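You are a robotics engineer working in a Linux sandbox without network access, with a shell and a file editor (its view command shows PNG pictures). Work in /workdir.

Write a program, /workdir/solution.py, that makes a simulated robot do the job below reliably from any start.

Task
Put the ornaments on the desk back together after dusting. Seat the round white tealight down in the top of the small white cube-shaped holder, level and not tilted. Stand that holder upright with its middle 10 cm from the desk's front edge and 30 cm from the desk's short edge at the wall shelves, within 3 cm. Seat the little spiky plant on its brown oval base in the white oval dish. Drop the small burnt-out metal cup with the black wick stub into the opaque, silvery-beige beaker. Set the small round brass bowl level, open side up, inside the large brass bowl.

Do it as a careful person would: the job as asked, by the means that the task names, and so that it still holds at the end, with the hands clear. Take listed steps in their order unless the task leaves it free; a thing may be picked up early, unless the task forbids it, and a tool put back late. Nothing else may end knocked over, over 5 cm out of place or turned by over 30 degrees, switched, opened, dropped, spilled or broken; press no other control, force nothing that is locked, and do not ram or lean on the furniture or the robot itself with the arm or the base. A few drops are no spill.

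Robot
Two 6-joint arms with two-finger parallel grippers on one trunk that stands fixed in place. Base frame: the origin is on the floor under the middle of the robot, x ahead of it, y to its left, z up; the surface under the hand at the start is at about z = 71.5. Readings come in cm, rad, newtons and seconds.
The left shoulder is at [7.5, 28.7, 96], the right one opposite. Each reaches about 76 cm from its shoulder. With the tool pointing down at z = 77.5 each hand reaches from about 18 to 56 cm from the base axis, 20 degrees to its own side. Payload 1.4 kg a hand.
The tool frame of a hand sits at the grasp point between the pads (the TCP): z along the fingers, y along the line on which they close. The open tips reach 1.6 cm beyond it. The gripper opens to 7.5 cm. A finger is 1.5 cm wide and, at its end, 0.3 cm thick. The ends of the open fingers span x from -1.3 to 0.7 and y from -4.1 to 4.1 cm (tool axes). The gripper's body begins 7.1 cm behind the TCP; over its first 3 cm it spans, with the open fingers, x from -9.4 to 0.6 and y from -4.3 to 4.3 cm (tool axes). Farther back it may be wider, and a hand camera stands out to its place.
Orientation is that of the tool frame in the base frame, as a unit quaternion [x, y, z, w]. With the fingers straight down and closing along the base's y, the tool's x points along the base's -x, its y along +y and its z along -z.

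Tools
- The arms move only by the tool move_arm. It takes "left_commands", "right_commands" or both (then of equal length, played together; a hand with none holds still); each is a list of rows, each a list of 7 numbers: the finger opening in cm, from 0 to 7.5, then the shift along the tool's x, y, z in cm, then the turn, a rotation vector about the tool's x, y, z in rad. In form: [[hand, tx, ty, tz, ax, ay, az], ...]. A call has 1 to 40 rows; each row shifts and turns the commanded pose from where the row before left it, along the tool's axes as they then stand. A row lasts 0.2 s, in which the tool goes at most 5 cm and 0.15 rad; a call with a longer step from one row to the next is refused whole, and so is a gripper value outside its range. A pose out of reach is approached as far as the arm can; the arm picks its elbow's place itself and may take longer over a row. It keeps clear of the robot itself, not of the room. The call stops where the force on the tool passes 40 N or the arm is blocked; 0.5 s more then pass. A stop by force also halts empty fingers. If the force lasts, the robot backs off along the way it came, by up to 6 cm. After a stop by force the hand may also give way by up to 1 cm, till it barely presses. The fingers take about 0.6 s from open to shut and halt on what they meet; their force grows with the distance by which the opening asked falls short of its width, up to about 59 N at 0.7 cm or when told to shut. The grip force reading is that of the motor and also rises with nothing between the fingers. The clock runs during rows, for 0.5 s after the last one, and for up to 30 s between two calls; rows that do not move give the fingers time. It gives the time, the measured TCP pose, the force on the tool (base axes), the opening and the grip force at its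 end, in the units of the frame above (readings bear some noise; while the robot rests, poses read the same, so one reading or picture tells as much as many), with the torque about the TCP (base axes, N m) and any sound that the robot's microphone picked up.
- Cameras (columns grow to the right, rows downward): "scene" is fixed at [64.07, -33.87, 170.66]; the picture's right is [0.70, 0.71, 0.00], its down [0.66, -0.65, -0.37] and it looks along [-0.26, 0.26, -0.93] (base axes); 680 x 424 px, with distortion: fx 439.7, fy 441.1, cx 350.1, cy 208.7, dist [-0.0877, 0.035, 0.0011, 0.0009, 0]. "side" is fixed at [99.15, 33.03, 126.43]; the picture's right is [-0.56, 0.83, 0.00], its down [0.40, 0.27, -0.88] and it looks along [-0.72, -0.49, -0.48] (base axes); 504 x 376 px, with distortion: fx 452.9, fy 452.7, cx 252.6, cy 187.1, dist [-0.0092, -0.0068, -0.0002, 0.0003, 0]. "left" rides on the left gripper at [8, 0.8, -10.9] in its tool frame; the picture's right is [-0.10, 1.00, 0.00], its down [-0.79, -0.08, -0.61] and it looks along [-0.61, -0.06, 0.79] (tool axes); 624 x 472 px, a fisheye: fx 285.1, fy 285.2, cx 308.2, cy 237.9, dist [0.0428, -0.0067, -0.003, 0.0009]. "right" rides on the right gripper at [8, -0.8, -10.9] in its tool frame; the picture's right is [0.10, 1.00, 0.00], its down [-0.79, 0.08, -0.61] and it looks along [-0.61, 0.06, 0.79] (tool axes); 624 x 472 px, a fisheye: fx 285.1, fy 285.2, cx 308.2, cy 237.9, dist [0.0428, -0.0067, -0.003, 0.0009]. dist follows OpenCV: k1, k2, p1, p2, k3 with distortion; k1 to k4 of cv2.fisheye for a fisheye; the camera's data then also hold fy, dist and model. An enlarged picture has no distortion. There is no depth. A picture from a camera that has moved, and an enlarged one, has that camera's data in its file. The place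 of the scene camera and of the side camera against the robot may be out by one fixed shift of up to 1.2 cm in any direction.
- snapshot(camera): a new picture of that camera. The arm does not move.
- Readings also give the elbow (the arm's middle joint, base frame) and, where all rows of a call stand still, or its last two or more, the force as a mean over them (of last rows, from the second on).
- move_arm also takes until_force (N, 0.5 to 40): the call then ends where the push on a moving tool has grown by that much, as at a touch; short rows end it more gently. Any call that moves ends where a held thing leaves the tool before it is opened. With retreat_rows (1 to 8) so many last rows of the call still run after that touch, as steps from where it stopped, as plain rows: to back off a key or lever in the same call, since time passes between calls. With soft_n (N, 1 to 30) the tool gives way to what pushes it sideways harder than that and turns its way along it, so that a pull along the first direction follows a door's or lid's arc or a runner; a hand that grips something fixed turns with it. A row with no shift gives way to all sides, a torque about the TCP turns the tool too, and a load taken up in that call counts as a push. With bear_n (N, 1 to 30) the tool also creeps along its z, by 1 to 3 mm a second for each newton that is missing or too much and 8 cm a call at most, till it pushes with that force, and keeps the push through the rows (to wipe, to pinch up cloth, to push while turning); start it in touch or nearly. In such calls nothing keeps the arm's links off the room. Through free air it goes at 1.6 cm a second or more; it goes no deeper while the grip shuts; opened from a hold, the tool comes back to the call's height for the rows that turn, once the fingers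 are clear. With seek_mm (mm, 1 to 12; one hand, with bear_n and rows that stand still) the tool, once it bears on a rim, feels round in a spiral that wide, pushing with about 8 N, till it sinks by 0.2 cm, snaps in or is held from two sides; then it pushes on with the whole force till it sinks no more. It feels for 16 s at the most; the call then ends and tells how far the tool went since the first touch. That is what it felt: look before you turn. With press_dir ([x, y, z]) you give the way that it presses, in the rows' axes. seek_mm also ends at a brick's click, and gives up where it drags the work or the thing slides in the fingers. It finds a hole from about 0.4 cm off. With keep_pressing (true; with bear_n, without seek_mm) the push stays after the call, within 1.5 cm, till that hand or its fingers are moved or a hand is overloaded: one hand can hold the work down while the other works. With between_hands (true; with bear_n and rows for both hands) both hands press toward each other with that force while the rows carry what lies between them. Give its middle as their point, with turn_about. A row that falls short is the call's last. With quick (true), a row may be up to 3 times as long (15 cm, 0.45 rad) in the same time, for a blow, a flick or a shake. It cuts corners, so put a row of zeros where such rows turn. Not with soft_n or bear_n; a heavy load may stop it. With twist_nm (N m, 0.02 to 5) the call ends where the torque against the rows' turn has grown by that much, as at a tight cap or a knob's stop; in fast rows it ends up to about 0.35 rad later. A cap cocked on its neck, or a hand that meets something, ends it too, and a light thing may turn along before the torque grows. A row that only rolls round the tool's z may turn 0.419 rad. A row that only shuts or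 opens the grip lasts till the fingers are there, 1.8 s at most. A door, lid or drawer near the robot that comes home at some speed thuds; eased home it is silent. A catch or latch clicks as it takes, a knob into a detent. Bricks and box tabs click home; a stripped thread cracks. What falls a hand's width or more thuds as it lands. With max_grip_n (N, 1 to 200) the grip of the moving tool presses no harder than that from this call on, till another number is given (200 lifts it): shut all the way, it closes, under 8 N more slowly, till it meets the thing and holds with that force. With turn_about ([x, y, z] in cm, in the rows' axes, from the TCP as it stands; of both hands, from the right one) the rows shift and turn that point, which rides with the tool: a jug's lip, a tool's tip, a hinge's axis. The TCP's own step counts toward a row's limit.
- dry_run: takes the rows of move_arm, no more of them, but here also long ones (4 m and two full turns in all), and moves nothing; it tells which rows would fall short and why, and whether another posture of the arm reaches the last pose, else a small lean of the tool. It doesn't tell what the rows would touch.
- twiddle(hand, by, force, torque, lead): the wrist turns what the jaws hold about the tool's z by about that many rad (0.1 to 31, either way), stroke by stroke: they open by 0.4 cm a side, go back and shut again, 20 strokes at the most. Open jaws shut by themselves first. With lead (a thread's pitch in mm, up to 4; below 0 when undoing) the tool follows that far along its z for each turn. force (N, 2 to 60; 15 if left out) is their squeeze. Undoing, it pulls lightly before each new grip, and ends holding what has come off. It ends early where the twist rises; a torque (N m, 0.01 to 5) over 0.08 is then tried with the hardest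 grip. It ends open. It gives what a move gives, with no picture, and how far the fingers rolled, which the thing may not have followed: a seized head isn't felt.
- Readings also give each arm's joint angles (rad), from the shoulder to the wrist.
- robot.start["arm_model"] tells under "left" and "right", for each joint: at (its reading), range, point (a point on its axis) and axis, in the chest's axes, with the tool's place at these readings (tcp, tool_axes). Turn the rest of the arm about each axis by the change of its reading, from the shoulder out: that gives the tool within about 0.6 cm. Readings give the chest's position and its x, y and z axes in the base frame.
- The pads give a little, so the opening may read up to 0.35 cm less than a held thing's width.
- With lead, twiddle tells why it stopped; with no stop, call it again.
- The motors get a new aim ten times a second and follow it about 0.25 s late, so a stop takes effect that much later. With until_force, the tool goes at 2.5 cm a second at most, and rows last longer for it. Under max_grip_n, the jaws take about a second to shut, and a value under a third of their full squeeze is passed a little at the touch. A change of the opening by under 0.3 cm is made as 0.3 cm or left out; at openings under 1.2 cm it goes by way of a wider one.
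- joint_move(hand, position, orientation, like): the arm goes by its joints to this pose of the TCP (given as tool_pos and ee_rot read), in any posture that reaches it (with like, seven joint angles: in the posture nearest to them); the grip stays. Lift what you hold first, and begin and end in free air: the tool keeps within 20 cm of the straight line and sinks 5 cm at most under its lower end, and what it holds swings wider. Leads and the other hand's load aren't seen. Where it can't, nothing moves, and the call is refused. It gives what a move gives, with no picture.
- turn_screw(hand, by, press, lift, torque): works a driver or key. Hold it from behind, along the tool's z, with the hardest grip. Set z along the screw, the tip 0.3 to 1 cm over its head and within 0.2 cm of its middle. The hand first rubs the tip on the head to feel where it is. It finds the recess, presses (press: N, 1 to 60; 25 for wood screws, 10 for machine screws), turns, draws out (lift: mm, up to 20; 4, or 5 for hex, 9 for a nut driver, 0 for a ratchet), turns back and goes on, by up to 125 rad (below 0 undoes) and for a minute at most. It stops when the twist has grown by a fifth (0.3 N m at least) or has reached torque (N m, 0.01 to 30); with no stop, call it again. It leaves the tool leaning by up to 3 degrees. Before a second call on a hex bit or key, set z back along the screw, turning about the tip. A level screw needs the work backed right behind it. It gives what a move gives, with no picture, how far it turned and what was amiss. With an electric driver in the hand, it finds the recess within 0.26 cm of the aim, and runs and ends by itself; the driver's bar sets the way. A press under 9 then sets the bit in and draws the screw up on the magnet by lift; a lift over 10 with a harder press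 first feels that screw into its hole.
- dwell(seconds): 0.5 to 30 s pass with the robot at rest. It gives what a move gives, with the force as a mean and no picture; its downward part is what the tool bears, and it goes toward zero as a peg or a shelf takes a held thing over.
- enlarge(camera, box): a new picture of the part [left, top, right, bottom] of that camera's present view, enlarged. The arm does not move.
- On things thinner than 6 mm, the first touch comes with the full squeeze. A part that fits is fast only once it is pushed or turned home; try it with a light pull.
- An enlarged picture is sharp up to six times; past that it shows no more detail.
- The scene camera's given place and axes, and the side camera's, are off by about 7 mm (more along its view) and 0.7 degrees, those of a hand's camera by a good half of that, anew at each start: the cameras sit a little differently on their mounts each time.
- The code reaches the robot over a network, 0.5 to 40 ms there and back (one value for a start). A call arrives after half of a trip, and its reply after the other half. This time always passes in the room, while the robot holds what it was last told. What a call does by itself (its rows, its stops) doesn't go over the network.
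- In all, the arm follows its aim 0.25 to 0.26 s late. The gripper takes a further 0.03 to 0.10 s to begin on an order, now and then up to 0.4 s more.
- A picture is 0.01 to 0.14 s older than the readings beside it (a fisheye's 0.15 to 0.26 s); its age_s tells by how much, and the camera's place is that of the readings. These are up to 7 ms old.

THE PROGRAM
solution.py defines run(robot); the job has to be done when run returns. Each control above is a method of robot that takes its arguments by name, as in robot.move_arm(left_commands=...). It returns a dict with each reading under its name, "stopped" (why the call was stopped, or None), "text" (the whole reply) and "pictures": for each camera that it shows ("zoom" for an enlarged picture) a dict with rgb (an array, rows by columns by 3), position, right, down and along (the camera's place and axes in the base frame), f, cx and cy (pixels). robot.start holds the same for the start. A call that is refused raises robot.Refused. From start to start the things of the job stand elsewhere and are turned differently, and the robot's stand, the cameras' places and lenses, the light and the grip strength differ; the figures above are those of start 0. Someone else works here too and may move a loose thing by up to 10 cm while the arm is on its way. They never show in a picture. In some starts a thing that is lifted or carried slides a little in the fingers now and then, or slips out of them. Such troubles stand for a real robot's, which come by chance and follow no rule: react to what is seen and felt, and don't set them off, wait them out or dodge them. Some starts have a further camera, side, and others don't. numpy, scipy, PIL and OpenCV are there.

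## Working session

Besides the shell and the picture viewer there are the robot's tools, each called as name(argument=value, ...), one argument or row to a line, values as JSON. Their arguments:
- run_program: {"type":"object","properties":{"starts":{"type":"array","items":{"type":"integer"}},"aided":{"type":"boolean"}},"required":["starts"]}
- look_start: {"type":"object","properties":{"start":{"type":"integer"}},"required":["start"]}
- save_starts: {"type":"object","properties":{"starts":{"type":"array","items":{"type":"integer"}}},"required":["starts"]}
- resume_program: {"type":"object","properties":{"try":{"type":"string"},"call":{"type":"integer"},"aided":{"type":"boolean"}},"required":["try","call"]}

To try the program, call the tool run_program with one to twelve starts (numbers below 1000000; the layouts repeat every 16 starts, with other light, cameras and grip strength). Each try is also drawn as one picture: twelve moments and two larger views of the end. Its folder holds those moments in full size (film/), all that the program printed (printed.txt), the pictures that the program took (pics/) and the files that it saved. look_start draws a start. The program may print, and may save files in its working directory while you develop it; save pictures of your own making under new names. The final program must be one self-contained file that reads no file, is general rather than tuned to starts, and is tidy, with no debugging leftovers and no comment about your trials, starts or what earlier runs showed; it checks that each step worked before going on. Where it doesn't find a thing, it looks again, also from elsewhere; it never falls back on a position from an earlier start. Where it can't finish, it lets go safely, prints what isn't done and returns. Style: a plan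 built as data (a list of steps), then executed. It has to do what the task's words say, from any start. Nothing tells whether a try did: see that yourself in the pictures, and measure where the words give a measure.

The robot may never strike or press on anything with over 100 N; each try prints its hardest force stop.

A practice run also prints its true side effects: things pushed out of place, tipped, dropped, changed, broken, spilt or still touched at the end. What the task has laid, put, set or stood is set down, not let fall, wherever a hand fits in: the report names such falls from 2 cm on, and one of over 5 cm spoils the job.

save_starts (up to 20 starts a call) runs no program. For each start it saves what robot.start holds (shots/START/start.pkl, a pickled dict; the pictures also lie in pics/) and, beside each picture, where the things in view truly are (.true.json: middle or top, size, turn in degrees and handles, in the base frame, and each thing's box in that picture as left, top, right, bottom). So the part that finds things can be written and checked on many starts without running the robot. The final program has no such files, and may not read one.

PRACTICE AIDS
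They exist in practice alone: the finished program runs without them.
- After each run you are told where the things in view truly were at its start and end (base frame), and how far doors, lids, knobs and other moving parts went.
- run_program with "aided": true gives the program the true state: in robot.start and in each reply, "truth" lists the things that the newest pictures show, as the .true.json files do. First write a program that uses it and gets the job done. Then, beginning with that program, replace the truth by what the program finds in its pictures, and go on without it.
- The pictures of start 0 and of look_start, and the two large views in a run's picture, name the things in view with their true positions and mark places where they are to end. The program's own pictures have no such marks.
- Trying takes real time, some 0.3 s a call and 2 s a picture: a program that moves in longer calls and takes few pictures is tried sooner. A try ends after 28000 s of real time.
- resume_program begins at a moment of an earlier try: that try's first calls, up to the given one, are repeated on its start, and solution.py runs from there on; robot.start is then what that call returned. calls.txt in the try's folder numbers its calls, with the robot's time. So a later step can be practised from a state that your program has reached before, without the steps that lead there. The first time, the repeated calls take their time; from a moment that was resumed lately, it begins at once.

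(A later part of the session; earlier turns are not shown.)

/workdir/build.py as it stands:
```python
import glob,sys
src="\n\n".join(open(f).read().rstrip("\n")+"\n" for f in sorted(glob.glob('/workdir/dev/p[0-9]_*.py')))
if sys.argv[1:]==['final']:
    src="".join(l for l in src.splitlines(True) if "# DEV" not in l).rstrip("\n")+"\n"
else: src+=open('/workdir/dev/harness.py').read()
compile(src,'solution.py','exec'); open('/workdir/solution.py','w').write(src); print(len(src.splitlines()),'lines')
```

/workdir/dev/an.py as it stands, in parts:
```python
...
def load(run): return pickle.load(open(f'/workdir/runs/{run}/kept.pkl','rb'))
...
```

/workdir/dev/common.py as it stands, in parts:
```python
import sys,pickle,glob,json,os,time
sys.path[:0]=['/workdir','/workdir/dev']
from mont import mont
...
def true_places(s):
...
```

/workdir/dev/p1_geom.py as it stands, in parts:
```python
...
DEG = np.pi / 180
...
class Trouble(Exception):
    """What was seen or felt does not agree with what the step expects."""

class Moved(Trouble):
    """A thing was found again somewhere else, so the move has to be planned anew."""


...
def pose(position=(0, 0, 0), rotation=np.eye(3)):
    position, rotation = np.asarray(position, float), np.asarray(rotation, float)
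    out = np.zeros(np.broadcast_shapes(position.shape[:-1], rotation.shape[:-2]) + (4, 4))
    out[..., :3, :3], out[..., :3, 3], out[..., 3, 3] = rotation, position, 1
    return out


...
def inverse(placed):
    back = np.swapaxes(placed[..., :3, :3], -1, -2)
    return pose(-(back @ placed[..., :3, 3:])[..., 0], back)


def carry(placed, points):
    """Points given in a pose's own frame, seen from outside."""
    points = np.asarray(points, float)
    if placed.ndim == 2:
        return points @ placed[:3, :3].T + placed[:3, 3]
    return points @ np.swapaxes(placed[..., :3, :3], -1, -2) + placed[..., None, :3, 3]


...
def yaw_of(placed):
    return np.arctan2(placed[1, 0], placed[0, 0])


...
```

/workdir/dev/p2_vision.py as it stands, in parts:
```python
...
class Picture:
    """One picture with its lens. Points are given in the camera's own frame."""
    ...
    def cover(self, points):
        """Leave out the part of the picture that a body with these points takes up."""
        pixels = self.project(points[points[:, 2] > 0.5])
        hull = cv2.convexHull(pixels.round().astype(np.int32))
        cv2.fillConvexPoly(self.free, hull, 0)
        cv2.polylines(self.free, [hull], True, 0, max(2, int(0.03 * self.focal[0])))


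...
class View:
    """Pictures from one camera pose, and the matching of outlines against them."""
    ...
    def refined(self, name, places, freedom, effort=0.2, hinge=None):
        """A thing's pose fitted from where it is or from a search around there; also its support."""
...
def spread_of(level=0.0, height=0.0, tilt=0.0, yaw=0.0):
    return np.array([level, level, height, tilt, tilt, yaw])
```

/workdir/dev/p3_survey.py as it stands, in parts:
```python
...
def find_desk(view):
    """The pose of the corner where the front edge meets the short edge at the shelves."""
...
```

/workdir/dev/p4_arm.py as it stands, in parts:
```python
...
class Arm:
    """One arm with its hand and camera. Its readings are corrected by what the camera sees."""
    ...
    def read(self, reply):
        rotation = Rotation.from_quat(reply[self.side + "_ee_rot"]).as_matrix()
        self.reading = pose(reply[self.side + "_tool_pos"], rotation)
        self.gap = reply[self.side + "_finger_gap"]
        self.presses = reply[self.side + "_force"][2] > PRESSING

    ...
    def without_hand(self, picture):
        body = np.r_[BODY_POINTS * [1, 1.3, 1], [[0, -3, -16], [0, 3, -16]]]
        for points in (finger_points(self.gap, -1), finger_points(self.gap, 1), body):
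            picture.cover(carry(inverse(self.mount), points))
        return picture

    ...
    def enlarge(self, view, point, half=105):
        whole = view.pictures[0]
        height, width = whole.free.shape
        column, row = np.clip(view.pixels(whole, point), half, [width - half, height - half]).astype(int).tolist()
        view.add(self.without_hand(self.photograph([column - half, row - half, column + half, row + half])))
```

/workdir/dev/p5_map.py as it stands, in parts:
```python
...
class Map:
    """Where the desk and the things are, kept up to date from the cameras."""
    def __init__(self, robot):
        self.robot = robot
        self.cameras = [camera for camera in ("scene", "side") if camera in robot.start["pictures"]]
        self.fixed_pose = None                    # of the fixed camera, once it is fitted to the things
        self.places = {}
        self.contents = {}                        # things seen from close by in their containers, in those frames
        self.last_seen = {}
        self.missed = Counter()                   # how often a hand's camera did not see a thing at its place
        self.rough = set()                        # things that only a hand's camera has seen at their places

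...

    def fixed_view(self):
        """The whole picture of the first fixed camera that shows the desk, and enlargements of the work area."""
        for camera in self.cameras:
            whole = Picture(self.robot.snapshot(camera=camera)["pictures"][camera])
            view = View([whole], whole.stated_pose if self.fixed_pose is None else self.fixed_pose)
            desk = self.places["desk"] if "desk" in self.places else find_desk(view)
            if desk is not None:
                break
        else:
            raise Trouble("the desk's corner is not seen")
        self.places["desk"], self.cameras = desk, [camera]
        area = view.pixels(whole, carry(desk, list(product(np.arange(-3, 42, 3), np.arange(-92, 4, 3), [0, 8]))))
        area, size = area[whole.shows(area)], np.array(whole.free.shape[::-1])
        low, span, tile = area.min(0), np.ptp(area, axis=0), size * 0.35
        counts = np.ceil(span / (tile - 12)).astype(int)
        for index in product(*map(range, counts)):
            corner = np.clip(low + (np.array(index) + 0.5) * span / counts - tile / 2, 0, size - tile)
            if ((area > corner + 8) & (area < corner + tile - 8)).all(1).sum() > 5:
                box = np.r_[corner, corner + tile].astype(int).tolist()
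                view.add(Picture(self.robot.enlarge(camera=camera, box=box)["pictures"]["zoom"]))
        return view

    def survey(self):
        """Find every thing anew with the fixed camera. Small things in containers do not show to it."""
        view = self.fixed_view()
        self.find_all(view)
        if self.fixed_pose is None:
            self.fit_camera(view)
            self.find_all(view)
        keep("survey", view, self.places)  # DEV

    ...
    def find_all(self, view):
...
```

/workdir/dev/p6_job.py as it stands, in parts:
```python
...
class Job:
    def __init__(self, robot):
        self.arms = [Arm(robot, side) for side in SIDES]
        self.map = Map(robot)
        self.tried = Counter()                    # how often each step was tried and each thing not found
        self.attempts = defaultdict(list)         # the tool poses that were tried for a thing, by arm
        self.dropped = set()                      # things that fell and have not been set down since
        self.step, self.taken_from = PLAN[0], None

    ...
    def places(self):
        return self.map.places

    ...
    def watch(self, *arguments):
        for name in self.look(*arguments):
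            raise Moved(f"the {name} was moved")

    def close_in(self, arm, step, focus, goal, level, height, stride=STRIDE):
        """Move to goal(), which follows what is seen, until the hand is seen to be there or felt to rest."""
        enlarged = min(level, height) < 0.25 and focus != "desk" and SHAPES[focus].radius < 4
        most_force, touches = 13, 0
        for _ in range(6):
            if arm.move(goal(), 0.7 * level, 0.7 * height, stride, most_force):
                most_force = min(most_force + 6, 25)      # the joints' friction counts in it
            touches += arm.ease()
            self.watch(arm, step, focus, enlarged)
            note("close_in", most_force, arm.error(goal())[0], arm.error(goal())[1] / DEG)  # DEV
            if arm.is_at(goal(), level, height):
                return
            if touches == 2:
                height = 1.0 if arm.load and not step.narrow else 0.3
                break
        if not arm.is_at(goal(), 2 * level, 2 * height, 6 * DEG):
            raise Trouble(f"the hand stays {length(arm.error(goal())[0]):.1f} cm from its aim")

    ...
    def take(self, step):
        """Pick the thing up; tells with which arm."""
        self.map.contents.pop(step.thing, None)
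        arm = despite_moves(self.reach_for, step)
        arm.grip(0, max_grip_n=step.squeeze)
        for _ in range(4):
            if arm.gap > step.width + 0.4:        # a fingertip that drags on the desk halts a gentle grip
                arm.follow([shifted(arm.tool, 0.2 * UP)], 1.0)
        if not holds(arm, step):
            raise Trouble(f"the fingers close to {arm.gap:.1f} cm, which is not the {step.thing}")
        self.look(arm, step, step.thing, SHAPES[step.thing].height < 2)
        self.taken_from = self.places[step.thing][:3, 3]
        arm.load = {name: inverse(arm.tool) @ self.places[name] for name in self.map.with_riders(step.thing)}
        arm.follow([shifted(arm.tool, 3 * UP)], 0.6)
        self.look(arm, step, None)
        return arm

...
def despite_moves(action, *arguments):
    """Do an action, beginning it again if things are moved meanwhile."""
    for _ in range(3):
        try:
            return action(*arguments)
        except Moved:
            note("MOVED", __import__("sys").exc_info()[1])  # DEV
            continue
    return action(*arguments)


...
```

```bash
cd /workdir && python - <<'E'
import sys; sys.path.insert(0,'/workdir/dev'); from ed import sub
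import re
sub('p1_geom.py','''class Moved(Trouble):
    """A thing was found again somewhere else, so the move has to be planned anew."""''','''class Missed(Trouble):
    """A thing has moved or the hand is off its aim, so the move has to be planned anew."""''')
s=open('dev/p6_job.py').read()
s=s.replace('raise Moved(','raise Missed(').replace('except Moved:','except Missed:').replace('raise Trouble(f"the hand stays','raise Missed(f"the hand stays').replace('despite_moves','persistently')
s=s.replace('"""Do an action, beginning it again if things are moved meanwhile."""','"""Do an action, beginning it again where it misses."""')
open('dev/p6_job.py','w').write(s)
E
python build.py; cat dev/common.py | head -40; cat dev/t37.py
```

```text
1838 lines
import sys,pickle,glob,json,os,time
sys.path[:0]=['/workdir','/workdir/dev']
from mont import mont
from tools_truth import truth as _truth
for f in sorted(glob.glob('/workdir/dev/p[0-9]_*.py')): exec(compile(open(f).read(),f,'exec'))
np.set_printoptions(precision=2,suppress=True,linewidth=200)
NAMES={'tealight':'tealight','spent tealight':'burnt-out cup','tealight holder':'holder','air plant':'plant','oval dish':'dish','candle glass':'beaker','small metal bowl':'small bowl','large metal bowl':'large bowl'}
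def true_places(s):
    l=s%16; d={}
    for k in (l,l+16):
        if os.path.exists(f'/workdir/shots/{k}'): d={**_truth(k),**d}
    P={NAMES[k]:standing(*t['centre'][:2],71.5,t['yaw']*DEG) for k,t in d.items() if k in NAMES}
    if 'large bowl' not in P: P['large bowl']=standing(*d['metal bowl.top']['top'][:2],71.5)
    if 'dish' not in P: P['dish']=standing(*d['white dish.top']['top'][:2],71.5,d['white dish.top']['yaw']*DEG)
    c=d['desk.top']['top'] if 'desk.top' in d else [66.5,-35]
    P['desk']=standing(c[0]-42.5,c[1]+75,71.5)
    return P
def draw(view,places,picture=None,k=1,names=None):
    picture=picture or view.pictures[0]; v=View([picture],view.camera)
    im=picture.rgb[...,::-1].copy(); im[picture.free==0]=im[picture.free==0]*.7+[50,0,0]
    im=cv2.resize(im,None,fx=k,fy=k,interpolation=cv2.INTER_CUBIC)
    for n in names or places:
        for l in v.lines(n,places):
            _,px,nr,_=v.trace(l,places[n]); o,w=l.edges.across(px,nr,2); s=(w*np.exp(-(o/2.2)**4)).max(1)
            for u,g in zip(px,s): cv2.circle(im,tuple(int(t) for t in ((u+.5)*k-.5).round()),1,(0,200,0) if g>.4 else (0,0,255),-1)
    return im

def truth_places(tr):
    return {NAMES[t['name']]:standing(*t['centre'][:2],71.5,t['yaw']*DEG) for t in tr or [] if t['name'] in NAMES and 'centre' in t}
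def note(*a): pass
def keep(*a): pass
from an import *
seen=set(); out=[]
for d in sorted(glob.glob('/workdir/runs/01[0-8]_start*'))+sorted(glob.glob('/workdir/shots/*')):
    s=int(d.split('start')[1]) if 'start' in d else int(os.path.basename(d))
    if s in seen: continue
    seen.add(s)
    f=sorted(glob.glob(d+'/pics/*_scene.json')); f=[x for x in f if 'true' not in x]
    f=f[1] if len(f)>1 else f[0]
    p=Picture({**json.load(open(f)),'rgb':cv2.imread(f[:-4]+'png')[...,::-1].copy()})
    v=View([p],p.stated_pose); D=true_places(s%16)['desk']; g=find_desk(v)
    e=None if g is None else length(g[:2,3]-D[:2,3])
    if e is None or e>3.3: print(d[9:],e, None if g is None else g[:2,3]-D[:2,3])
print(len(seen))
```

```bash
cd /workdir && cat > dev/t46.py <<'E'
from an import *
for s in list(range(20))+list(range(1000,1020)):
    st=pickle.load(open(f'shots/{s}/start.pkl','rb'))
    class R: pass
    r=R(); r.start=st; a=Arm(r,'left'); p=a.without_hand(Picture(st['pictures']['left']))
    v=View([p],p.stated_pose); D=true_places(s%16)['desk']; g=find_desk(v)
    print(s, None if g is None else ((g[:2,3]-D[:2,3]).round(1),round(yaw_of(g)/DEG,1)),end='; ')
E
timeout 500 python dev/t46.py
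```

```text
0 (array([1. , 0.4]), np.float64(-1.0)); 1 (array([-2.2, -1.3]), np.float64(4.5)); 2 (array([-0.2,  0.6]), np.float64(1.2)); 3 (array([ 0.6, -0.1]), np.float64(-1.2)); 4 (array([-2.8, -1.3]), np.float64(0.8)); 5 (array([-1.8, -1.5]), np.float64(0.8)); 6 (array([-0.6, -1.6]), np.float64(3.2)); 7 (array([-1.1, -0.2]), np.float64(0.0)); 8 (array([-1. , -1.1]), np.float64(0.1)); 9 (array([-3.4, -1.8]), np.float64(3.9)); 10 (array([ 1.2, -2.5]), np.float64(-0.5)); 11 (array([-0.2,  0.2]), np.float64(-1.9)); 12 (array([-2.6,  0.4]), np.float64(0.2)); 13 (array([ 3.2, -2.6]), np.float64(-2.2)); 14 (array([-0.8,  0.3]), np.float64(-3.2)); 15 (array([0.3, 0.1]), np.float64(-0.1)); 16 (array([-1.3,  1.9]), np.float64(-1.2)); 17 (array([  1.2, -51.7]), np.float64(4.1)); 18 (array([-0.9,  0.3]), np.float64(1.2)); 19 (array([0.4, 0.1]), np.float64(-0.8)); 1000 (array([-0.7,  0.3]), np.float64(0.5)); 1001 (array([-3. , -1.4]), np.float64(3.6)); 1002 (array([ 0.9, -3.5]), np.float64(-0.2)); 1003 (array([-0.2, -0. ]), np.float64(-2.2)); 1004 (array([-0.6,  1.6]), np.float64(-0.3)); 1005 (array([ 3.4, -3.3]), np.float64(-1.5)); 1006 (array([-1.5, -0.4]), np.float64(-3.1)); 1007 (array([1. , 0.6]), np.float64(-0.2)); 1008 (array([-1.2,  1.5]), np.float64(-0.9)); 1009 (array([-1.1, -0.2]), np.float64(4.0)); 1010 (array([-0.5,  0.8]), np.float64(1.2)); 1011 (array([ 0.8, -0.2]), np.float64(-0.8)); 1012 (array([-1.8, -1.2]), np.float64(0.5)); 1013 (array([-0.6, -1.2]), np.float64(0.6)); 1014 (array([-0.7, -1.4]), np.float64(3.3)); 1015 (array([-0.6,  0.1]), np.float64(-0.3)); 1016 (array([-0.4, -0.1]), np.float64(0.3)); 1017 (array([-3.9, -2.1]), np.float64(4.0)); 1018 (array([ 1.4, -2.7]), np.float64(-0.1)); 1019 (array([ 1.1, -1.6]), np.float64(-1.7)); 
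```

```bash
cd /workdir && python - <<'E'
import sys; sys.path.insert(0,'/workdir/dev'); from ed import sub
sub('p5_map.py','''        self.cameras = [camera for camera in ("scene", "side") if camera in robot.start["pictures"]]
        self.fixed_pose = None                    # of the fixed camera, once it is fitted to the things
''','''        self.camera = "scene"                     # the fixed camera in use
        self.fixed_pose = None                    # its pose, once it is fitted to the things
''')
sub('p5_map.py','''    def fixed_view(self):
        """The whole picture of the first fixed camera that shows the desk, and enlargements of the work area."""
        for camera in self.cameras:
            whole = Picture(self.robot.snapshot(camera=camera)["pictures"][camera])
            view = View([whole], whole.stated_pose if self.fixed_pose is None else self.fixed_pose)
            desk = self.places["desk"] if "desk" in self.places else find_desk(view)
            if desk is not None:
                break
        else:
            raise Trouble("the desk's corner is not seen")
        self.places["desk"], self.cameras = desk, [camera]
        area''','''    def whole_view(self, camera):
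        whole = Picture(self.robot.snapshot(camera=camera)["pictures"][camera])
        return View([whole], whole.stated_pose if self.fixed_pose is None else self.fixed_pose)

    def locate_desk(self):
        """The desk's corner as a fixed camera shows it, or else the left hand's first picture."""
        pictures = self.robot.start["pictures"]
        for camera in ("scene", "side"):
            desk = find_desk(self.whole_view(camera)) if camera in pictures else None
            if desk is not None:
                self.camera = camera
                return desk
        first = Picture(pictures["left"])
        desk = find_desk(View([first], first.stated_pose))
        if desk is None:
            raise Trouble("the desk's corner is not seen")
        return self.whole_view(self.camera).refined("desk", {"desk": desk}, spread_of(1.5, yaw=3 * DEG), 1)[0]

    def fixed_view(self):
        """The fixed camera's whole picture, with enlargements of the work area."""
        view = self.whole_view(self.camera)
        whole, desk = view.pictures[0], self.places["desk"]
        area''')
sub('p5_map.py','''self.robot.enlarge(camera=camera, box=box)''','''self.robot.enlarge(camera=self.camera, box=box)''')
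sub('p5_map.py','''        view = self.fixed_view()
        self.find_all(view)
''','''        if "desk" not in self.places:
            self.places["desk"] = self.locate_desk()
        view = self.fixed_view()
        self.find_all(view)
''')
E
python build.py; cat > dev/t46.py <<'E'
from an import *
for d in sorted(glob.glob('runs/035_start*'))+sorted(glob.glob('runs/031_start*')):
    s=int(d.split('start')[1]); get=lambda f:Picture({**json.load(open(f)),'rgb':cv2.imread(f[:-4]+'png')[...,::-1].copy()})
    p=get(d+'/pics/000_left.json'); sc=get(sorted(glob.glob(d+'/pics/*_scene.json'))[1])
    D=true_places(s%16)['desk']; g=find_desk(View([p],p.stated_pose)); v=View([sc],sc.stated_pose); ref=find_desk(v)
    if g is None: print(s,None); continue
    sc.cover(carry(inverse(v.camera),carry(D,list(product((-5,60),(-5,20),(0,))))))
    h=v.refined("desk", {"desk": g}, spread_of(1.5, yaw=3 * DEG), 1)[0]
    e=inverse(ref)@h@pose((10,-30,0))
    print(s,(g[:2,3]-D[:2,3]).round(1),(e[:2,3]-[10,-30]).round(1),round(float(yaw_of(e)/DEG),1),end='; ')
E
timeout 500 python dev/t46.py
```

```text
1851 lines
100 [-2.4 -2.1] [ 0.  -2.5] -0.0; 101 [-1.3 -1.7] [ 0.  -1.5] -0.0; 102 [-1.5  0.4] [-0.   1.1] 0.0; 103 [-0.2 -0.5] [ 0.  -0.9] -0.1; 104 [ 0.6 -0.7] [ 0.  -0.7] -0.0; 93 [ 2.9 -3.7] [-0.  -2.7] 0.0; 94 [-0.3 -0.9] [-0.  -3.4] 0.0; 95 [1.  0.2] [-0.   2.4] 0.0; 96 [-1.5  1.6] [0. 3.] -0.0; 97 [-1.9 -1.4] [ 0.  -0.6] -0.0; 98 [-0.3 -0. ] [ 0.  -0.9] -0.0; 99 [ 0.7 -0.6] [ 0. -0.] -0.0; 1012 [-1.7 -1.3] [-0.  -1.9] 0.1; 1016 [-0.4 -0.1] [0.  0.8] -0.0; 35 [ 1.3 -0.5] [ 0.  -0.5] -0.0; 5 [-1.8 -1.5] [-0.  -3.4] 0.0; 77 [  1.9 -41.5] [  0.  -41.6] 0.0; 79 [  1.1 -13.6] [  0.  -14.4] -0.0; 82 [-0.3  1.6] [0.  0.3] -0.1; 88 [-0.9 -0.4] [-0.  -1.1] 0.0; 89 [-3.7 -1.5] [-0.  -0.3] 0.0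; 90 [  1.  -26.1] [  0.1 -23.3] 0.2; 91 [ 0.9 -1.5] [ 0.  -2.7] -0.0; 92 [0.6 2.1] [-0.   2.2] -0.0; 
```

```bash
cd /workdir && python - <<'E'
import sys; sys.path.insert(0,'/workdir/dev'); from ed import sub
sub('p5_map.py','''        """The desk's corner as a fixed camera shows it, or else the left hand's first picture."""
        pictures = self.robot.start["pictures"]
        for camera in ("scene", "side"):
            desk = find_desk(self.whole_view(camera)) if camera in pictures else None
''','''        """The desk's corner as a fixed camera shows it, or else as the left hand saw it at first."""
        for camera in ("scene", "side"):
            desk = find_desk(self.whole_view(camera)) if camera in self.robot.start["pictures"] else None
''')
sub('p5_map.py','''        first = Picture(pictures["left"])
        desk = find_desk(View([first], first.stated_pose))
''','''        desk = find_desk(self.first_view)
''')
sub('p5_map.py','''        return self.whole_view(self.camera).refined("desk", {"desk": desk}, spread_of(1.5, yaw=3 * DEG), 1)[0]
''','''        onto_front_edge = np.array([1.5, 0, 0, 0, 0, 3 * DEG])
        return self.whole_view(self.camera).refined("desk", {"desk": desk}, onto_front_edge, 1)[0]
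''')
sub('p5_map.py','''    def __init__(self, robot):
        self.robot = robot
''','''    def __init__(self, robot, first_view):
        self.robot, self.first_view = robot, first_view
''')
sub('p6_job.py','Map(robot)','Map(robot, self.arms[0].view())')
E
sed -i 's/Map(r)/Map(r,None)/' dev/t*.py
python build.py; cat > dev/t46.py <<'E'
from an import *
class R: pass
r=R(); r.start=pickle.load(open('shots/0/start.pkl','rb')); a=Arm(r,'left')
for d in sorted(glob.glob('runs/035_start*'))+sorted(glob.glob('runs/031_start*')):
    s=int(d.split('start')[1]); get=lambda f:Picture({**json.load(open(f)),'rgb':cv2.imread(f[:-4]+'png')[...,::-1].copy()})
    p=a.without_hand(get(d+'/pics/000_left.json')); sc=get(sorted(glob.glob(d+'/pics/*_scene.json'))[1])
    D=true_places(s%16)['desk']; g=find_desk(View([p],p.stated_pose)); v=View([sc],sc.stated_pose); ref=find_desk(v)
    if g is None: print(s,None); continue
    sc.cover(carry(inverse(v.camera),carry(D,list(product((-5,60),(-5,20),(0,))))))
    h=v.refined("desk", {"desk": g}, np.array([1.5, 0, 0, 0, 0, 3 * DEG]), 1)[0]
    e=inverse(ref)@h@pose((10,-30,0))
    print(s,(e[:2,3]-[10,-30]).round(1),end='; ')
E
timeout 500 python dev/t46.py
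```

```text
1850 lines
100 [ 0.  -1.5]; 101 [0.  0.6]; 102 [-0.   1.1]; 103 [ 0.  -0.9]; 104 [ 0.  -0.7]; 93 [-0. -3.]; 94 [-0.  -3.2]; 95 [-0.  3.]; 96 [0.  2.1]; 97 [ 0.  -0.7]; 98 [ 0.  -0.9]; 99 [ 0. -0.]; 1012 [-0.  -1.8]; 1016 [0.  1.2]; 35 [ 0.  -0.5]; 5 [-0.  -3.3]; 77 [  0.  -41.2]; 79 [ 0.  -4.7]; 82 [0.  0.3]; 88 [-0.  -1.1]; 89 [-0.  -0.3]; 90 [  0.  -17.1]; 91 [ 0.  -2.7]; 92 [0.  2.7]; 
```

run_program(
  starts=[105,106,107,108,109,110,111,112,113,114,115,120],
  aided=true,
)

```text
start 105: the program ran to its end; ended at 516 s after 352 calls; force stops 0; side effects: none; picture: runs/036_start105/film.png
truly, at the start (base frame, cm): tealight middle [36.0, 4.9, 72.3], turned 128.0 degrees; tealight holder top [34.5, -6.8, 75.3], turned 98.0 degrees; tealight holder middle [34.5, -6.8, 74.5], turned 98.0 degrees; desk top [71.5, -40.0, 71.5], turned -90.0 degrees; air plant middle [36.0, 14.5, 77.2], turned 36.0 degrees; white dish top [51.3, 21.8, 72.1], turned -90.0 degrees; spent tealight middle [31.0, -15.6, 72.3], turned -149.0 degrees; candle glass middle [52.7, -7.9, 76.2], turned 129.0 degrees; small metal bowl middle [36.2, -30.2, 74.2], turned -161.0 degrees; metal bowl top [58.0, -29.0, 71.9], turned -90.0 degrees; oval dish middle [51.3, 21.8, 74.3], turned -90.0 degrees; large metal bowl middle [58.0, -29.0, 75.2], turned -90.0 degrees
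truly, at the end (base frame, cm): tealight middle [38.9, 4.8, 76.1], turned -29.0 degrees; tealight holder top [39.0, 4.8, 75.3], turned -45.0 degrees; tealight holder middle [39.0, 4.8, 74.5], turned -45.0 degrees; desk top [71.5, -40.0, 71.5], turned -90.0 degrees; air plant middle [51.2, 21.2, 77.8], turned -91.0 degrees; spent tealight middle [52.7, -8.0, 73.1], turned -157.0 degrees; candle glass middle [52.7, -7.9, 76.2], turned 129.0 degrees; small metal bowl middle [58.8, -29.3, 74.6], turned -112.0 degrees; metal bowl top [58.0, -29.0, 71.9], turned -90.0 degrees; timer dial middle [40.4, -81.6, 75.9], turned to 0.0 degrees (shut 0.0, open 270.0)
truly, parts that move: timer dial turns from 0 (shut) to 270 (open) degrees: 0 at the start, 0 to 0 on the way, 0 at the end
Setback: the right arm stopped on its way (out of reach)
Setback: the right arm stopped on its way (out of reach)
Setback: the right arm stopped on its way (out of reach)
Setback: the right arm stopped on its way (out of reach)
Setback: the right arm stopped on its way (out of reach)
Setback: the right arm stopped on its way (out of reach)
All done.

start 106: the program ran to its end; ended at 473 s after 274 calls; force stops 0; side effects: none; picture: runs/036_start106/film.png
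truly, at the start (base frame, cm): tealight middle [36.7, 9.3, 72.3], turned 54.0 degrees; tealight holder top [31.5, -11.9, 75.3], turned -174.0 degrees; tealight holder middle [31.5, -11.9, 74.5], turned -174.0 degrees; desk top [71.5, -35.0, 71.5], turned -90.0 degrees; air plant middle [32.9, 29.2, 77.2], turned -110.0 degrees; white dish top [50.1, 28.4, 72.1], turned -107.0 degrees; spent tealight middle [39.2, -14.0, 72.3], turned -150.0 degrees; candle glass middle [48.3, -1.7, 76.2], turned 94.0 degrees; small metal bowl middle [36.0, -34.4, 74.2], turned 86.0 degrees; metal bowl top [58.0, -24.0, 71.9], turned -90.0 degrees; large metal bowl middle [58.0, -24.0, 75.2], turned -90.0 degrees; oval dish middle [50.1, 28.4, 74.3], turned -107.0 degrees; massage ball middle [66.0, -1.0, 75.2], turned -90.0 degrees
truly, at the end (base frame, cm): tealight middle [39.2, 9.8, 76.1], turned -51.0 degrees; tealight holder top [39.3, 9.7, 75.3], turned -75.0 degrees; tealight holder middle [39.3, 9.7, 74.5], turned -75.0 degrees; desk top [71.5, -35.0, 71.5], turned -90.0 degrees; air plant middle [51.3, 29.9, 77.8], turned 89.0 degrees; white dish top [50.1, 28.4, 72.1], turned -107.0 degrees; spent tealight middle [48.2, -1.6, 73.1], turned -74.0 degrees; candle glass middle [48.3, -1.7, 76.2], turned 94.0 degrees; small metal bowl middle [58.8, -24.1, 74.6], turned 153.0 degrees; metal bowl top [58.0, -24.0, 71.9], turned -90.0 degrees; timer dial middle [40.4, -76.6, 75.9], turned to 0.0 degrees (shut 0.0, open 270.0); stretch timer middle [40.0, -80.0, 73.3], turned -90.0 degrees
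truly, parts that move: timer dial turns from 0 (shut) to 270 (open) degrees: 0 at the start, 0 to 0 on the way, 0 at the end
Setback: the plant is not where it was
All done.

start 107: the program ran to its end; ended at 419 s after 253 calls; force stops 0; side effects: none; picture: runs/036_start107/film.png
truly, at the start (base frame, cm): tealight middle [37.7, 6.6, 72.3], turned 36.0 degrees; tealight holder top [39.4, -0.9, 75.3], turned 63.0 degrees; tealight holder middle [39.4, -0.9, 74.5], turned 63.0 degrees; desk top [76.5, -35.0, 71.5], turned -90.0 degrees; air plant middle [38.1, 30.1, 77.2], turned -115.0 degrees; white dish top [55.0, 20.0, 72.1], turned -90.0 degrees; spent tealight middle [36.1, -9.3, 72.3], turned 79.0 degrees; candle glass middle [50.1, -4.0, 76.2], turned 91.0 degrees; small metal bowl middle [42.5, -24.0, 74.2], turned -90.0 degrees; metal bowl top [63.0, -24.0, 71.9], turned -90.0 degrees; oval dish middle [55.0, 20.0, 74.3], turned -90.0 degrees; large metal bowl middle [63.0, -24.0, 75.2], turned -90.0 degrees
truly, at the end (base frame, cm): tealight middle [44.2, 9.8, 76.1], turned -121.0 degrees; tealight holder top [44.1, 9.6, 75.3], turned 106.0 degrees; tealight holder middle [44.1, 9.6, 74.5], turned 106.0 degrees; desk top [76.5, -35.0, 71.5], turned -90.0 degrees; air plant middle [55.1, 19.6, 77.8], turned -82.0 degrees; spent tealight middle [49.7, -4.2, 73.1], turned 132.0 degrees; candle glass middle [50.1, -4.0, 76.2], turned 91.0 degrees; small metal bowl middle [63.2, -24.1, 74.6], turned -40.0 degrees; metal bowl top [63.0, -24.0, 71.9], turned -90.0 degrees; timer dial middle [45.4, -76.6, 75.9], turned to 0.0 degrees (shut 0.0, open 270.0)
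truly, parts that move: timer dial turns from 0 (shut) to 270 (open) degrees: 0 at the start, 0 to 0 on the way, 0 at the end
All done.

start 108: the program ran to its end; ended at 395 s after 235 calls; force stops 0; side effects: none; picture: runs/036_start108/film.png
truly, at the start (base frame, cm): tealight middle [36.4, 7.8, 72.3], turned -77.0 degrees; tealight holder top [39.5, -7.9, 75.3], turned 143.0 degrees; tealight holder middle [39.5, -7.9, 74.5], turned 143.0 degrees; desk top [71.5, -40.0, 71.5], turned -90.0 degrees; air plant middle [34.8, 19.1, 77.2], turned -78.0 degrees; white dish top [51.3, 23.1, 72.1], turned 97.0 degrees; spent tealight middle [30.9, -15.6, 72.3], turned 164.0 degrees; candle glass middle [52.5, -2.9, 76.2], turned 87.0 degrees; small metal bowl middle [37.5, -29.0, 74.2], turned -90.0 degrees; metal bowl top [58.0, -29.0, 71.9], turned -90.0 degrees; large metal bowl middle [58.0, -29.0, 75.2], turned -90.0 degrees; oval dish middle [51.3, 23.1, 74.3], turned 97.0 degrees; massage ball middle [66.0, -6.0, 75.2], turned -90.0 degrees
truly, at the end (base frame, cm): tealight middle [38.6, 4.5, 76.1], turned 132.0 degrees; tealight holder top [38.7, 4.4, 75.3], turned -151.0 degrees; tealight holder middle [38.7, 4.4, 74.5], turned -151.0 degrees; desk top [71.5, -40.0, 71.5], turned -90.0 degrees; air plant middle [51.5, 22.9, 77.8], turned -82.0 degrees; spent tealight middle [52.3, -2.8, 73.1], turned -122.0 degrees; candle glass middle [52.5, -2.9, 76.2], turned 87.0 degrees; small metal bowl middle [58.7, -29.1, 74.6], turned -29.0 degrees; metal bowl top [58.0, -29.0, 71.9], turned -90.0 degrees; timer dial middle [40.4, -81.6, 75.9], turned to 0.0 degrees (shut 0.0, open 270.0)
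truly, parts that move: timer dial turns from 0 (shut) to 270 (open) degrees: 0 at the start, 0 to 0 on the way, 0 at the end
All done.

start 109: the program ran to its end; ended at 406 s after 275 calls; force stops 0; side effects: none; picture: runs/036_start109/film.png
truly, at the start (base frame, cm): tealight middle [43.8, -4.3, 72.3], turned 103.0 degrees; tealight holder top [37.3, 6.5, 75.3], turned 90.0 degrees; tealight holder middle [37.3, 6.5, 74.5], turned 90.0 degrees; desk top [76.5, -35.0, 71.5], turned -90.0 degrees; air plant middle [42.0, 27.2, 77.2], turned -141.0 degrees; white dish top [55.0, 20.0, 72.1], turned -90.0 degrees; spent tealight middle [36.6, -3.3, 72.3], turned -5.0 degrees; candle glass middle [56.1, 1.0, 76.2], turned -76.0 degrees; small metal bowl middle [42.5, -24.0, 74.2], turned -90.0 degrees; metal bowl top [63.0, -24.0, 71.9], turned -90.0 degrees; oval dish middle [55.0, 20.0, 74.3], turned -90.0 degrees
truly, at the end (base frame, cm): tealight middle [44.3, 9.5, 76.1], turned 97.0 degrees; tealight holder top [44.5, 9.6, 75.3], turned 61.0 degrees; tealight holder middle [44.5, 9.6, 74.5], turned 61.0 degrees; desk top [76.5, -35.0, 71.5], turned -90.0 degrees; air plant middle [55.6, 19.6, 77.8], turned -85.0 degrees; spent tealight middle [55.9, 1.1, 73.1], turned -30.0 degrees; candle glass middle [56.1, 1.0, 76.2], turned -76.0 degrees; small metal bowl middle [63.9, -24.0, 74.6], turned -38.0 degrees; metal bowl top [63.0, -24.0, 71.9], turned -90.0 degrees; timer dial middle [45.5, -76.5, 75.9], turned to 0.0 degrees (shut 0.0, open 270.0)
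truly, parts that move: timer dial turns from 0 (shut) to 270 (open) degrees: 0 at the start, 0 to 0 on the way, 0 at the end
All done.

start 110: the program ran to its end; ended at 392 s after 252 calls; force stops 0; side effects: none; picture: runs/036_start110/film.png
truly, at the start (base frame, cm): tealight middle [31.0, 6.5, 72.3], turned 2.0 degrees; tealight holder top [29.9, -2.8, 75.3], turned 62.0 degrees; tealight holder middle [29.9, -2.8, 74.5], turned 62.0 degrees; desk top [66.5, -35.0, 71.5], turned -90.0 degrees; air plant middle [32.3, 32.0, 77.2], turned 135.0 degrees; white dish top [45.0, 20.0, 72.1], turned -90.0 degrees; spent tealight middle [28.4, -11.5, 72.3], turned 2.0 degrees; candle glass middle [39.7, -5.2, 76.2], turned 92.0 degrees; small metal bowl middle [29.6, -33.0, 74.2], turned -89.0 degrees; metal bowl top [53.0, -24.0, 71.9], turned -90.0 degrees; oval dish middle [45.0, 20.0, 74.3], turned -90.0 degrees; massage ball middle [61.0, 7.0, 75.2], turned -90.0 degrees; large metal bowl middle [53.0, -24.0, 75.2], turned -90.0 degrees; massage ball middle [61.0, -1.0, 75.2], turned -90.0 degrees; ball tray middle [61.0, 3.0, 73.0], turned -90.0 degrees; dumbbell middle [64.0, 20.0, 74.1], turned 5.0 degrees
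truly, at the end (base frame, cm): tealight middle [34.6, 9.7, 76.1], turned -129.0 degrees; tealight holder top [34.7, 9.8, 75.3], turned 120.0 degrees; tealight holder middle [34.7, 9.8, 74.5], turned 120.0 degrees; desk top [66.5, -35.0, 71.5], turned -90.0 degrees; air plant middle [45.0, 20.3, 77.8], turned 97.0 degrees; white dish top [45.0, 20.0, 72.1], turned -90.0 degrees; spent tealight middle [39.6, -5.2, 73.1], turned -171.0 degrees; candle glass middle [39.7, -5.2, 76.2], turned 92.0 degrees; small metal bowl middle [53.7, -23.7, 74.6], turned -133.0 degrees; metal bowl top [53.0, -24.0, 71.9], turned -90.0 degrees; timer dial middle [35.4, -76.6, 75.9], turned to 0.0 degrees (shut 0.0, open 270.0); stretch timer middle [35.0, -80.0, 73.3], turned -90.0 degrees; start key middle [33.7, -84.5, 75.1], slid to -0.0 (shut 0.0, open 0.2)
truly, parts that move: timer dial turns from 0 (shut) to 270 (open) degrees: 0 at the start, 0 to 0 on the way, 0 at the end; start key slides from 0 (shut) to 2 (open) mm: -0 at the start, -0 to -0 on the way, -0 at the end
All done.

start 111: the program ran to its end; ended at 413 s after 266 calls; force stops 0; side effects: none; picture: runs/036_start111/film.png
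truly, at the start (base frame, cm): tealight middle [43.0, 12.4, 72.3], turned -98.0 degrees; tealight holder top [41.8, 1.8, 75.3], turned 22.0 degrees; tealight holder middle [41.8, 1.8, 74.5], turned 22.0 degrees; desk top [76.5, -35.0, 71.5], turned -90.0 degrees; air plant middle [38.9, 28.7, 77.2], turned 53.0 degrees; white dish top [55.9, 14.2, 72.1], turned 93.0 degrees; spent tealight middle [45.4, -7.4, 72.3], turned 14.0 degrees; candle glass middle [54.7, -4.7, 76.2], turned 109.0 degrees; small metal bowl middle [41.8, -22.0, 74.2], turned -75.0 degrees; metal bowl top [63.0, -24.0, 71.9], turned -90.0 degrees; oval dish middle [55.9, 14.2, 74.3], turned 93.0 degrees; large metal bowl middle [63.0, -24.0, 75.2], turned -90.0 degrees
truly, at the end (base frame, cm): tealight middle [44.0, 9.6, 76.1], turned -38.0 degrees; tealight holder top [44.1, 9.6, 75.3], turned 105.0 degrees; tealight holder middle [44.1, 9.6, 74.5], turned 105.0 degrees; desk top [76.5, -35.0, 71.5], turned -90.0 degrees; air plant middle [56.4, 13.7, 77.8], turned -73.0 degrees; spent tealight middle [54.6, -4.8, 73.1], turned 29.0 degrees; candle glass middle [54.7, -4.7, 76.2], turned 109.0 degrees; small metal bowl middle [63.8, -24.1, 74.6], turned -20.0 degrees; metal bowl top [63.0, -24.0, 71.9], turned -90.0 degrees; timer dial middle [45.4, -76.6, 75.9], turned to 0.0 degrees (shut 0.0, open 270.0)
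truly, parts that move: timer dial turns from 0 (shut) to 270 (open) degrees: 0 at the start, 0 to 0 on the way, 0 at the end
All done.

start 112: the program ran to its end; ended at 450 s after 289 calls; force stops 0; side effects: none; picture: runs/036_start112/film.png
truly, at the start (base frame, cm): tealight middle [51.4, 0.8, 72.3], turned 65.0 degrees; tealight holder top [33.1, -0.3, 75.3], turned -137.0 degrees; tealight holder middle [33.1, -0.3, 74.5], turned -137.0 degrees; air plant middle [33.7, 16.9, 77.2], turned -164.0 degrees; white dish top [50.0, 15.0, 72.1], turned -90.0 degrees; spent tealight middle [34.6, -14.8, 72.3], turned 110.0 degrees; candle glass middle [48.0, -10.8, 76.2], turned 127.0 degrees; small metal bowl middle [35.4, -41.9, 74.2], turned -177.0 degrees; metal bowl top [58.0, -29.0, 71.9], turned -90.0 degrees; oval dish middle [50.0, 15.0, 74.3], turned -90.0 degrees; large metal bowl middle [58.0, -29.0, 75.2], turned -90.0 degrees
truly, at the end (base frame, cm): tealight middle [39.3, 4.5, 76.1], turned -32.0 degrees; tealight holder top [39.3, 4.4, 75.3], turned 44.0 degrees; tealight holder middle [39.3, 4.4, 74.5], turned 44.0 degrees; desk top [71.5, -40.0, 71.5], turned -90.0 degrees; air plant middle [50.1, 12.2, 78.3], turned -80.0 degrees; spent tealight middle [48.0, -10.8, 73.1], turned -71.0 degrees; candle glass middle [48.0, -10.8, 76.2], turned 127.0 degrees; small metal bowl middle [58.7, -28.8, 74.6], turned -117.0 degrees; metal bowl top [58.0, -29.0, 71.9], turned -90.0 degrees; timer dial middle [40.4, -81.6, 75.9], turned to 0.0 degrees (shut 0.0, open 270.0)
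truly, parts that move: timer dial turns from 0 (shut) to 270 (open) degrees: 0 at the start, 0 to 0 on the way, 0 at the end
All done.

start 113: the program ran to its end; ended at 515 s after 398 calls; force stops 0; side effects: none; picture: runs/036_start113/film.png
truly, at the start (base frame, cm): tealight middle [59.3, -3.3, 72.3], turned -123.0 degrees; tealight holder top [37.7, -1.6, 75.3], turned 68.0 degrees; tealight holder middle [37.7, -1.6, 74.5], turned 68.0 degrees; desk top [76.5, -40.0, 71.5], turned -90.0 degrees; air plant middle [39.0, 22.5, 77.2], turned -160.0 degrees; white dish top [54.8, 21.9, 72.1], turned 71.0 degrees; spent tealight middle [42.6, -11.4, 72.3], turned 75.0 degrees; candle glass middle [55.7, -12.1, 76.2], turned 172.0 degrees; small metal bowl middle [39.7, -27.5, 74.2], turned -180.0 degrees; metal bowl top [63.0, -29.0, 71.9], turned -90.0 degrees; oval dish middle [54.8, 21.9, 74.3], turned 71.0 degrees
truly, at the end (base frame, cm): tealight middle [44.6, 4.6, 76.1], turned 175.0 degrees; tealight holder top [44.4, 4.7, 75.3], turned 46.0 degrees; tealight holder middle [44.4, 4.7, 74.5], turned 46.0 degrees; desk top [76.5, -40.0, 71.5], turned -90.0 degrees; air plant middle [50.5, 29.7, 77.2], turned -163.0 degrees; white dish top [55.6, 21.7, 72.1], turned 57.0 degrees; spent tealight middle [55.6, -12.2, 73.1], turned 120.0 degrees; candle glass middle [55.7, -12.1, 76.2], turned 172.0 degrees; small metal bowl middle [63.8, -28.9, 74.6], turned -121.0 degrees; metal bowl top [63.0, -29.0, 71.9], turned -90.0 degrees
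Setback: no hand has room and reach for the plant
Setback: no hand has room and reach for the plant
Setback: no hand has room and reach for the plant
Setback: no hand has room and reach for the plant
Setback: no hand has room and reach for the plant
Setback: no hand has room and reach for the plant
Setback: no hand has room and reach for the plant
Setback: no hand has room and reach for the plant
Not done: seat the plant in the oval dish

start 114: the program ran to its end; ended at 389 s after 236 calls; force stops 0; side effects: none; picture: runs/036_start114/film.png
truly, at the start (base frame, cm): tealight middle [42.0, -10.5, 72.3], turned 64.0 degrees; tealight holder top [39.6, -3.7, 75.3], turned 178.0 degrees; tealight holder middle [39.6, -3.7, 74.5], turned 178.0 degrees; desk top [71.5, -35.0, 71.5], turned -90.0 degrees; air plant middle [33.4, 30.6, 77.2], turned 90.0 degrees; white dish top [51.3, 12.9, 72.1], turned 92.0 degrees; spent tealight middle [35.6, -12.5, 72.3], turned -100.0 degrees; candle glass middle [54.1, -3.8, 76.2], turned 7.0 degrees; small metal bowl middle [36.5, -33.0, 74.2], turned 6.0 degrees; metal bowl top [58.0, -24.0, 71.9], turned -90.0 degrees; oval dish middle [51.3, 12.9, 74.3], turned 92.0 degrees; large metal bowl middle [58.0, -24.0, 75.2], turned -90.0 degrees
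truly, at the end (base frame, cm): tealight middle [39.6, 9.4, 76.1], turned 9.0 degrees; tealight holder top [39.5, 9.3, 75.3], turned -165.0 degrees; tealight holder middle [39.5, 9.3, 74.5], turned -165.0 degrees; desk top [71.5, -35.0, 71.5], turned -90.0 degrees; air plant middle [51.5, 12.6, 77.8], turned -95.0 degrees; spent tealight middle [53.8, -3.7, 73.1], turned -33.0 degrees; candle glass middle [54.1, -3.8, 76.2], turned 7.0 degrees; small metal bowl middle [58.4, -24.0, 74.6], turned 74.0 degrees; metal bowl top [58.0, -24.0, 71.9], turned -90.0 degrees; timer dial middle [40.4, -76.6, 75.9], turned to 0.0 degrees (shut 0.0, open 270.0); stretch timer middle [40.0, -80.0, 73.3], turned -90.0 degrees
truly, parts that move: timer dial turns from 0 (shut) to 270 (open) degrees: 0 at the start, 0 to 0 on the way, 0 at the end
All done.

start 115: the program ran to its end; ended at 392 s after 246 calls; force stops 0; side effects: none; picture: runs/036_start115/film.png
truly, at the start (base frame, cm): tealight middle [32.1, 4.7, 72.3], turned -150.0 degrees; tealight holder top [37.1, -4.9, 75.3], turned -97.0 degrees; tealight holder middle [37.1, -4.9, 74.5], turned -97.0 degrees; desk top [71.5, -35.0, 71.5], turned -90.0 degrees; air plant middle [36.8, 20.9, 77.2], turned 154.0 degrees; white dish top [50.0, 20.0, 72.1], turned -90.0 degrees; spent tealight middle [31.1, -11.4, 72.3], turned -161.0 degrees; candle glass middle [49.9, -3.0, 76.2], turned -80.0 degrees; small metal bowl middle [35.2, -23.5, 74.2], turned -84.0 degrees; metal bowl top [58.0, -24.0, 71.9], turned -90.0 degrees; oval dish middle [50.0, 20.0, 74.3], turned -90.0 degrees; large metal bowl middle [58.0, -24.0, 75.2], turned -90.0 degrees; massage ball middle [66.0,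 7.0, 75.2], turned -90.0 degrees; massage ball middle [66.0, -1.0, 75.2], turned -90.0 degrees
truly, at the end (base frame, cm): tealight middle [39.2, 9.8, 76.1], turned 166.0 degrees; tealight holder top [39.2, 9.8, 75.3], turned -119.0 degrees; tealight holder middle [39.2, 9.8, 74.5], turned -119.0 degrees; desk top [71.5, -35.0, 71.5], turned -90.0 degrees; air plant middle [50.2, 19.8, 77.8], turned -89.0 degrees; spent tealight middle [49.7, -3.1, 73.1], turned -73.0 degrees; candle glass middle [49.9, -3.0, 76.2], turned -80.0 degrees; small metal bowl middle [58.8, -24.0, 74.6], turned -26.0 degrees; metal bowl top [58.0, -24.0, 71.9], turned -90.0 degrees; timer dial middle [40.4, -76.6, 75.9], turned to 0.0 degrees (shut 0.0, open 270.0); stretch timer middle [40.0, -80.0, 73.3], turned -90.0 degrees
truly, parts that move: timer dial turns from 0 (shut) to 270 (open) degrees: 0 at the start, 0 to 0 on the way, 0 at the end; start key slides from 0 (shut) to 2 (open) mm: -0 at the start, -0 to -0 on the way, -0 at the end
All done.

start 120: the program ran to its end; ended at 470 s after 299 calls; force stops 0; side effects: none; picture: runs/036_start120/film.png
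truly, at the start (base frame, cm): tealight middle [56.2, 16.5, 72.3], turned -69.0 degrees; tealight holder top [43.9, 3.5, 75.3], turned -22.0 degrees; tealight holder middle [43.9, 3.5, 74.5], turned -22.0 degrees; desk top [76.5, -30.0, 71.5], turned -90.0 degrees; air plant middle [38.9, 29.3, 77.2], turned -1.0 degrees; white dish top [51.7, 31.5, 72.1], turned -95.0 degrees; spent tealight middle [38.3, -7.7, 72.3], turned -14.0 degrees; candle glass middle [55.4, -0.3, 76.2], turned 33.0 degrees; small metal bowl middle [40.1, -24.3, 74.2], turned -87.0 degrees; metal bowl top [61.4, -19.2, 71.9], turned -174.0 degrees; oval dish middle [51.7, 31.5, 74.3], turned -95.0 degrees; large metal bowl middle [61.4, -19.2, 75.2], turned -174.0 degrees
truly, at the end (base frame, cm): tealight middle [44.2, 15.2, 76.1], turned 15.0 degrees; tealight holder top [44.1, 15.1, 75.3], turned 150.0 degrees; tealight holder middle [44.1, 15.1, 74.5], turned 150.0 degrees; desk top [76.5, -30.0, 71.5], turned -90.0 degrees; air plant middle [51.8, 32.1, 77.8], turned 91.0 degrees; spent tealight middle [55.1, -0.1, 73.1], turned 62.0 degrees; candle glass middle [55.4, -0.3, 76.2], turned 33.0 degrees; small metal bowl middle [62.1, -19.5, 74.6], turned -131.0 degrees; metal bowl top [61.4, -19.3, 71.9], turned -174.0 degrees; timer dial middle [45.4, -71.6, 75.9], turned to 0.0 degrees (shut 0.0, open 270.0); stretch timer middle [45.0, -75.0, 73.3], turned -90.0 degrees; start key middle [43.7, -79.5, 75.1], slid to -0.0 (shut 0.0, open 0.2)
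truly, parts that move: timer dial turns from 0 (shut) to 270 (open) degrees: 0 at the start, 0 to 0 on the way, 0 at the end; start key slides from 0 (shut) to 2 (open) mm: -0 at the start, -0 to -0 on the way, -0 at the end
Setback: there is no room or reach to place the burnt-out cup
All done.
```

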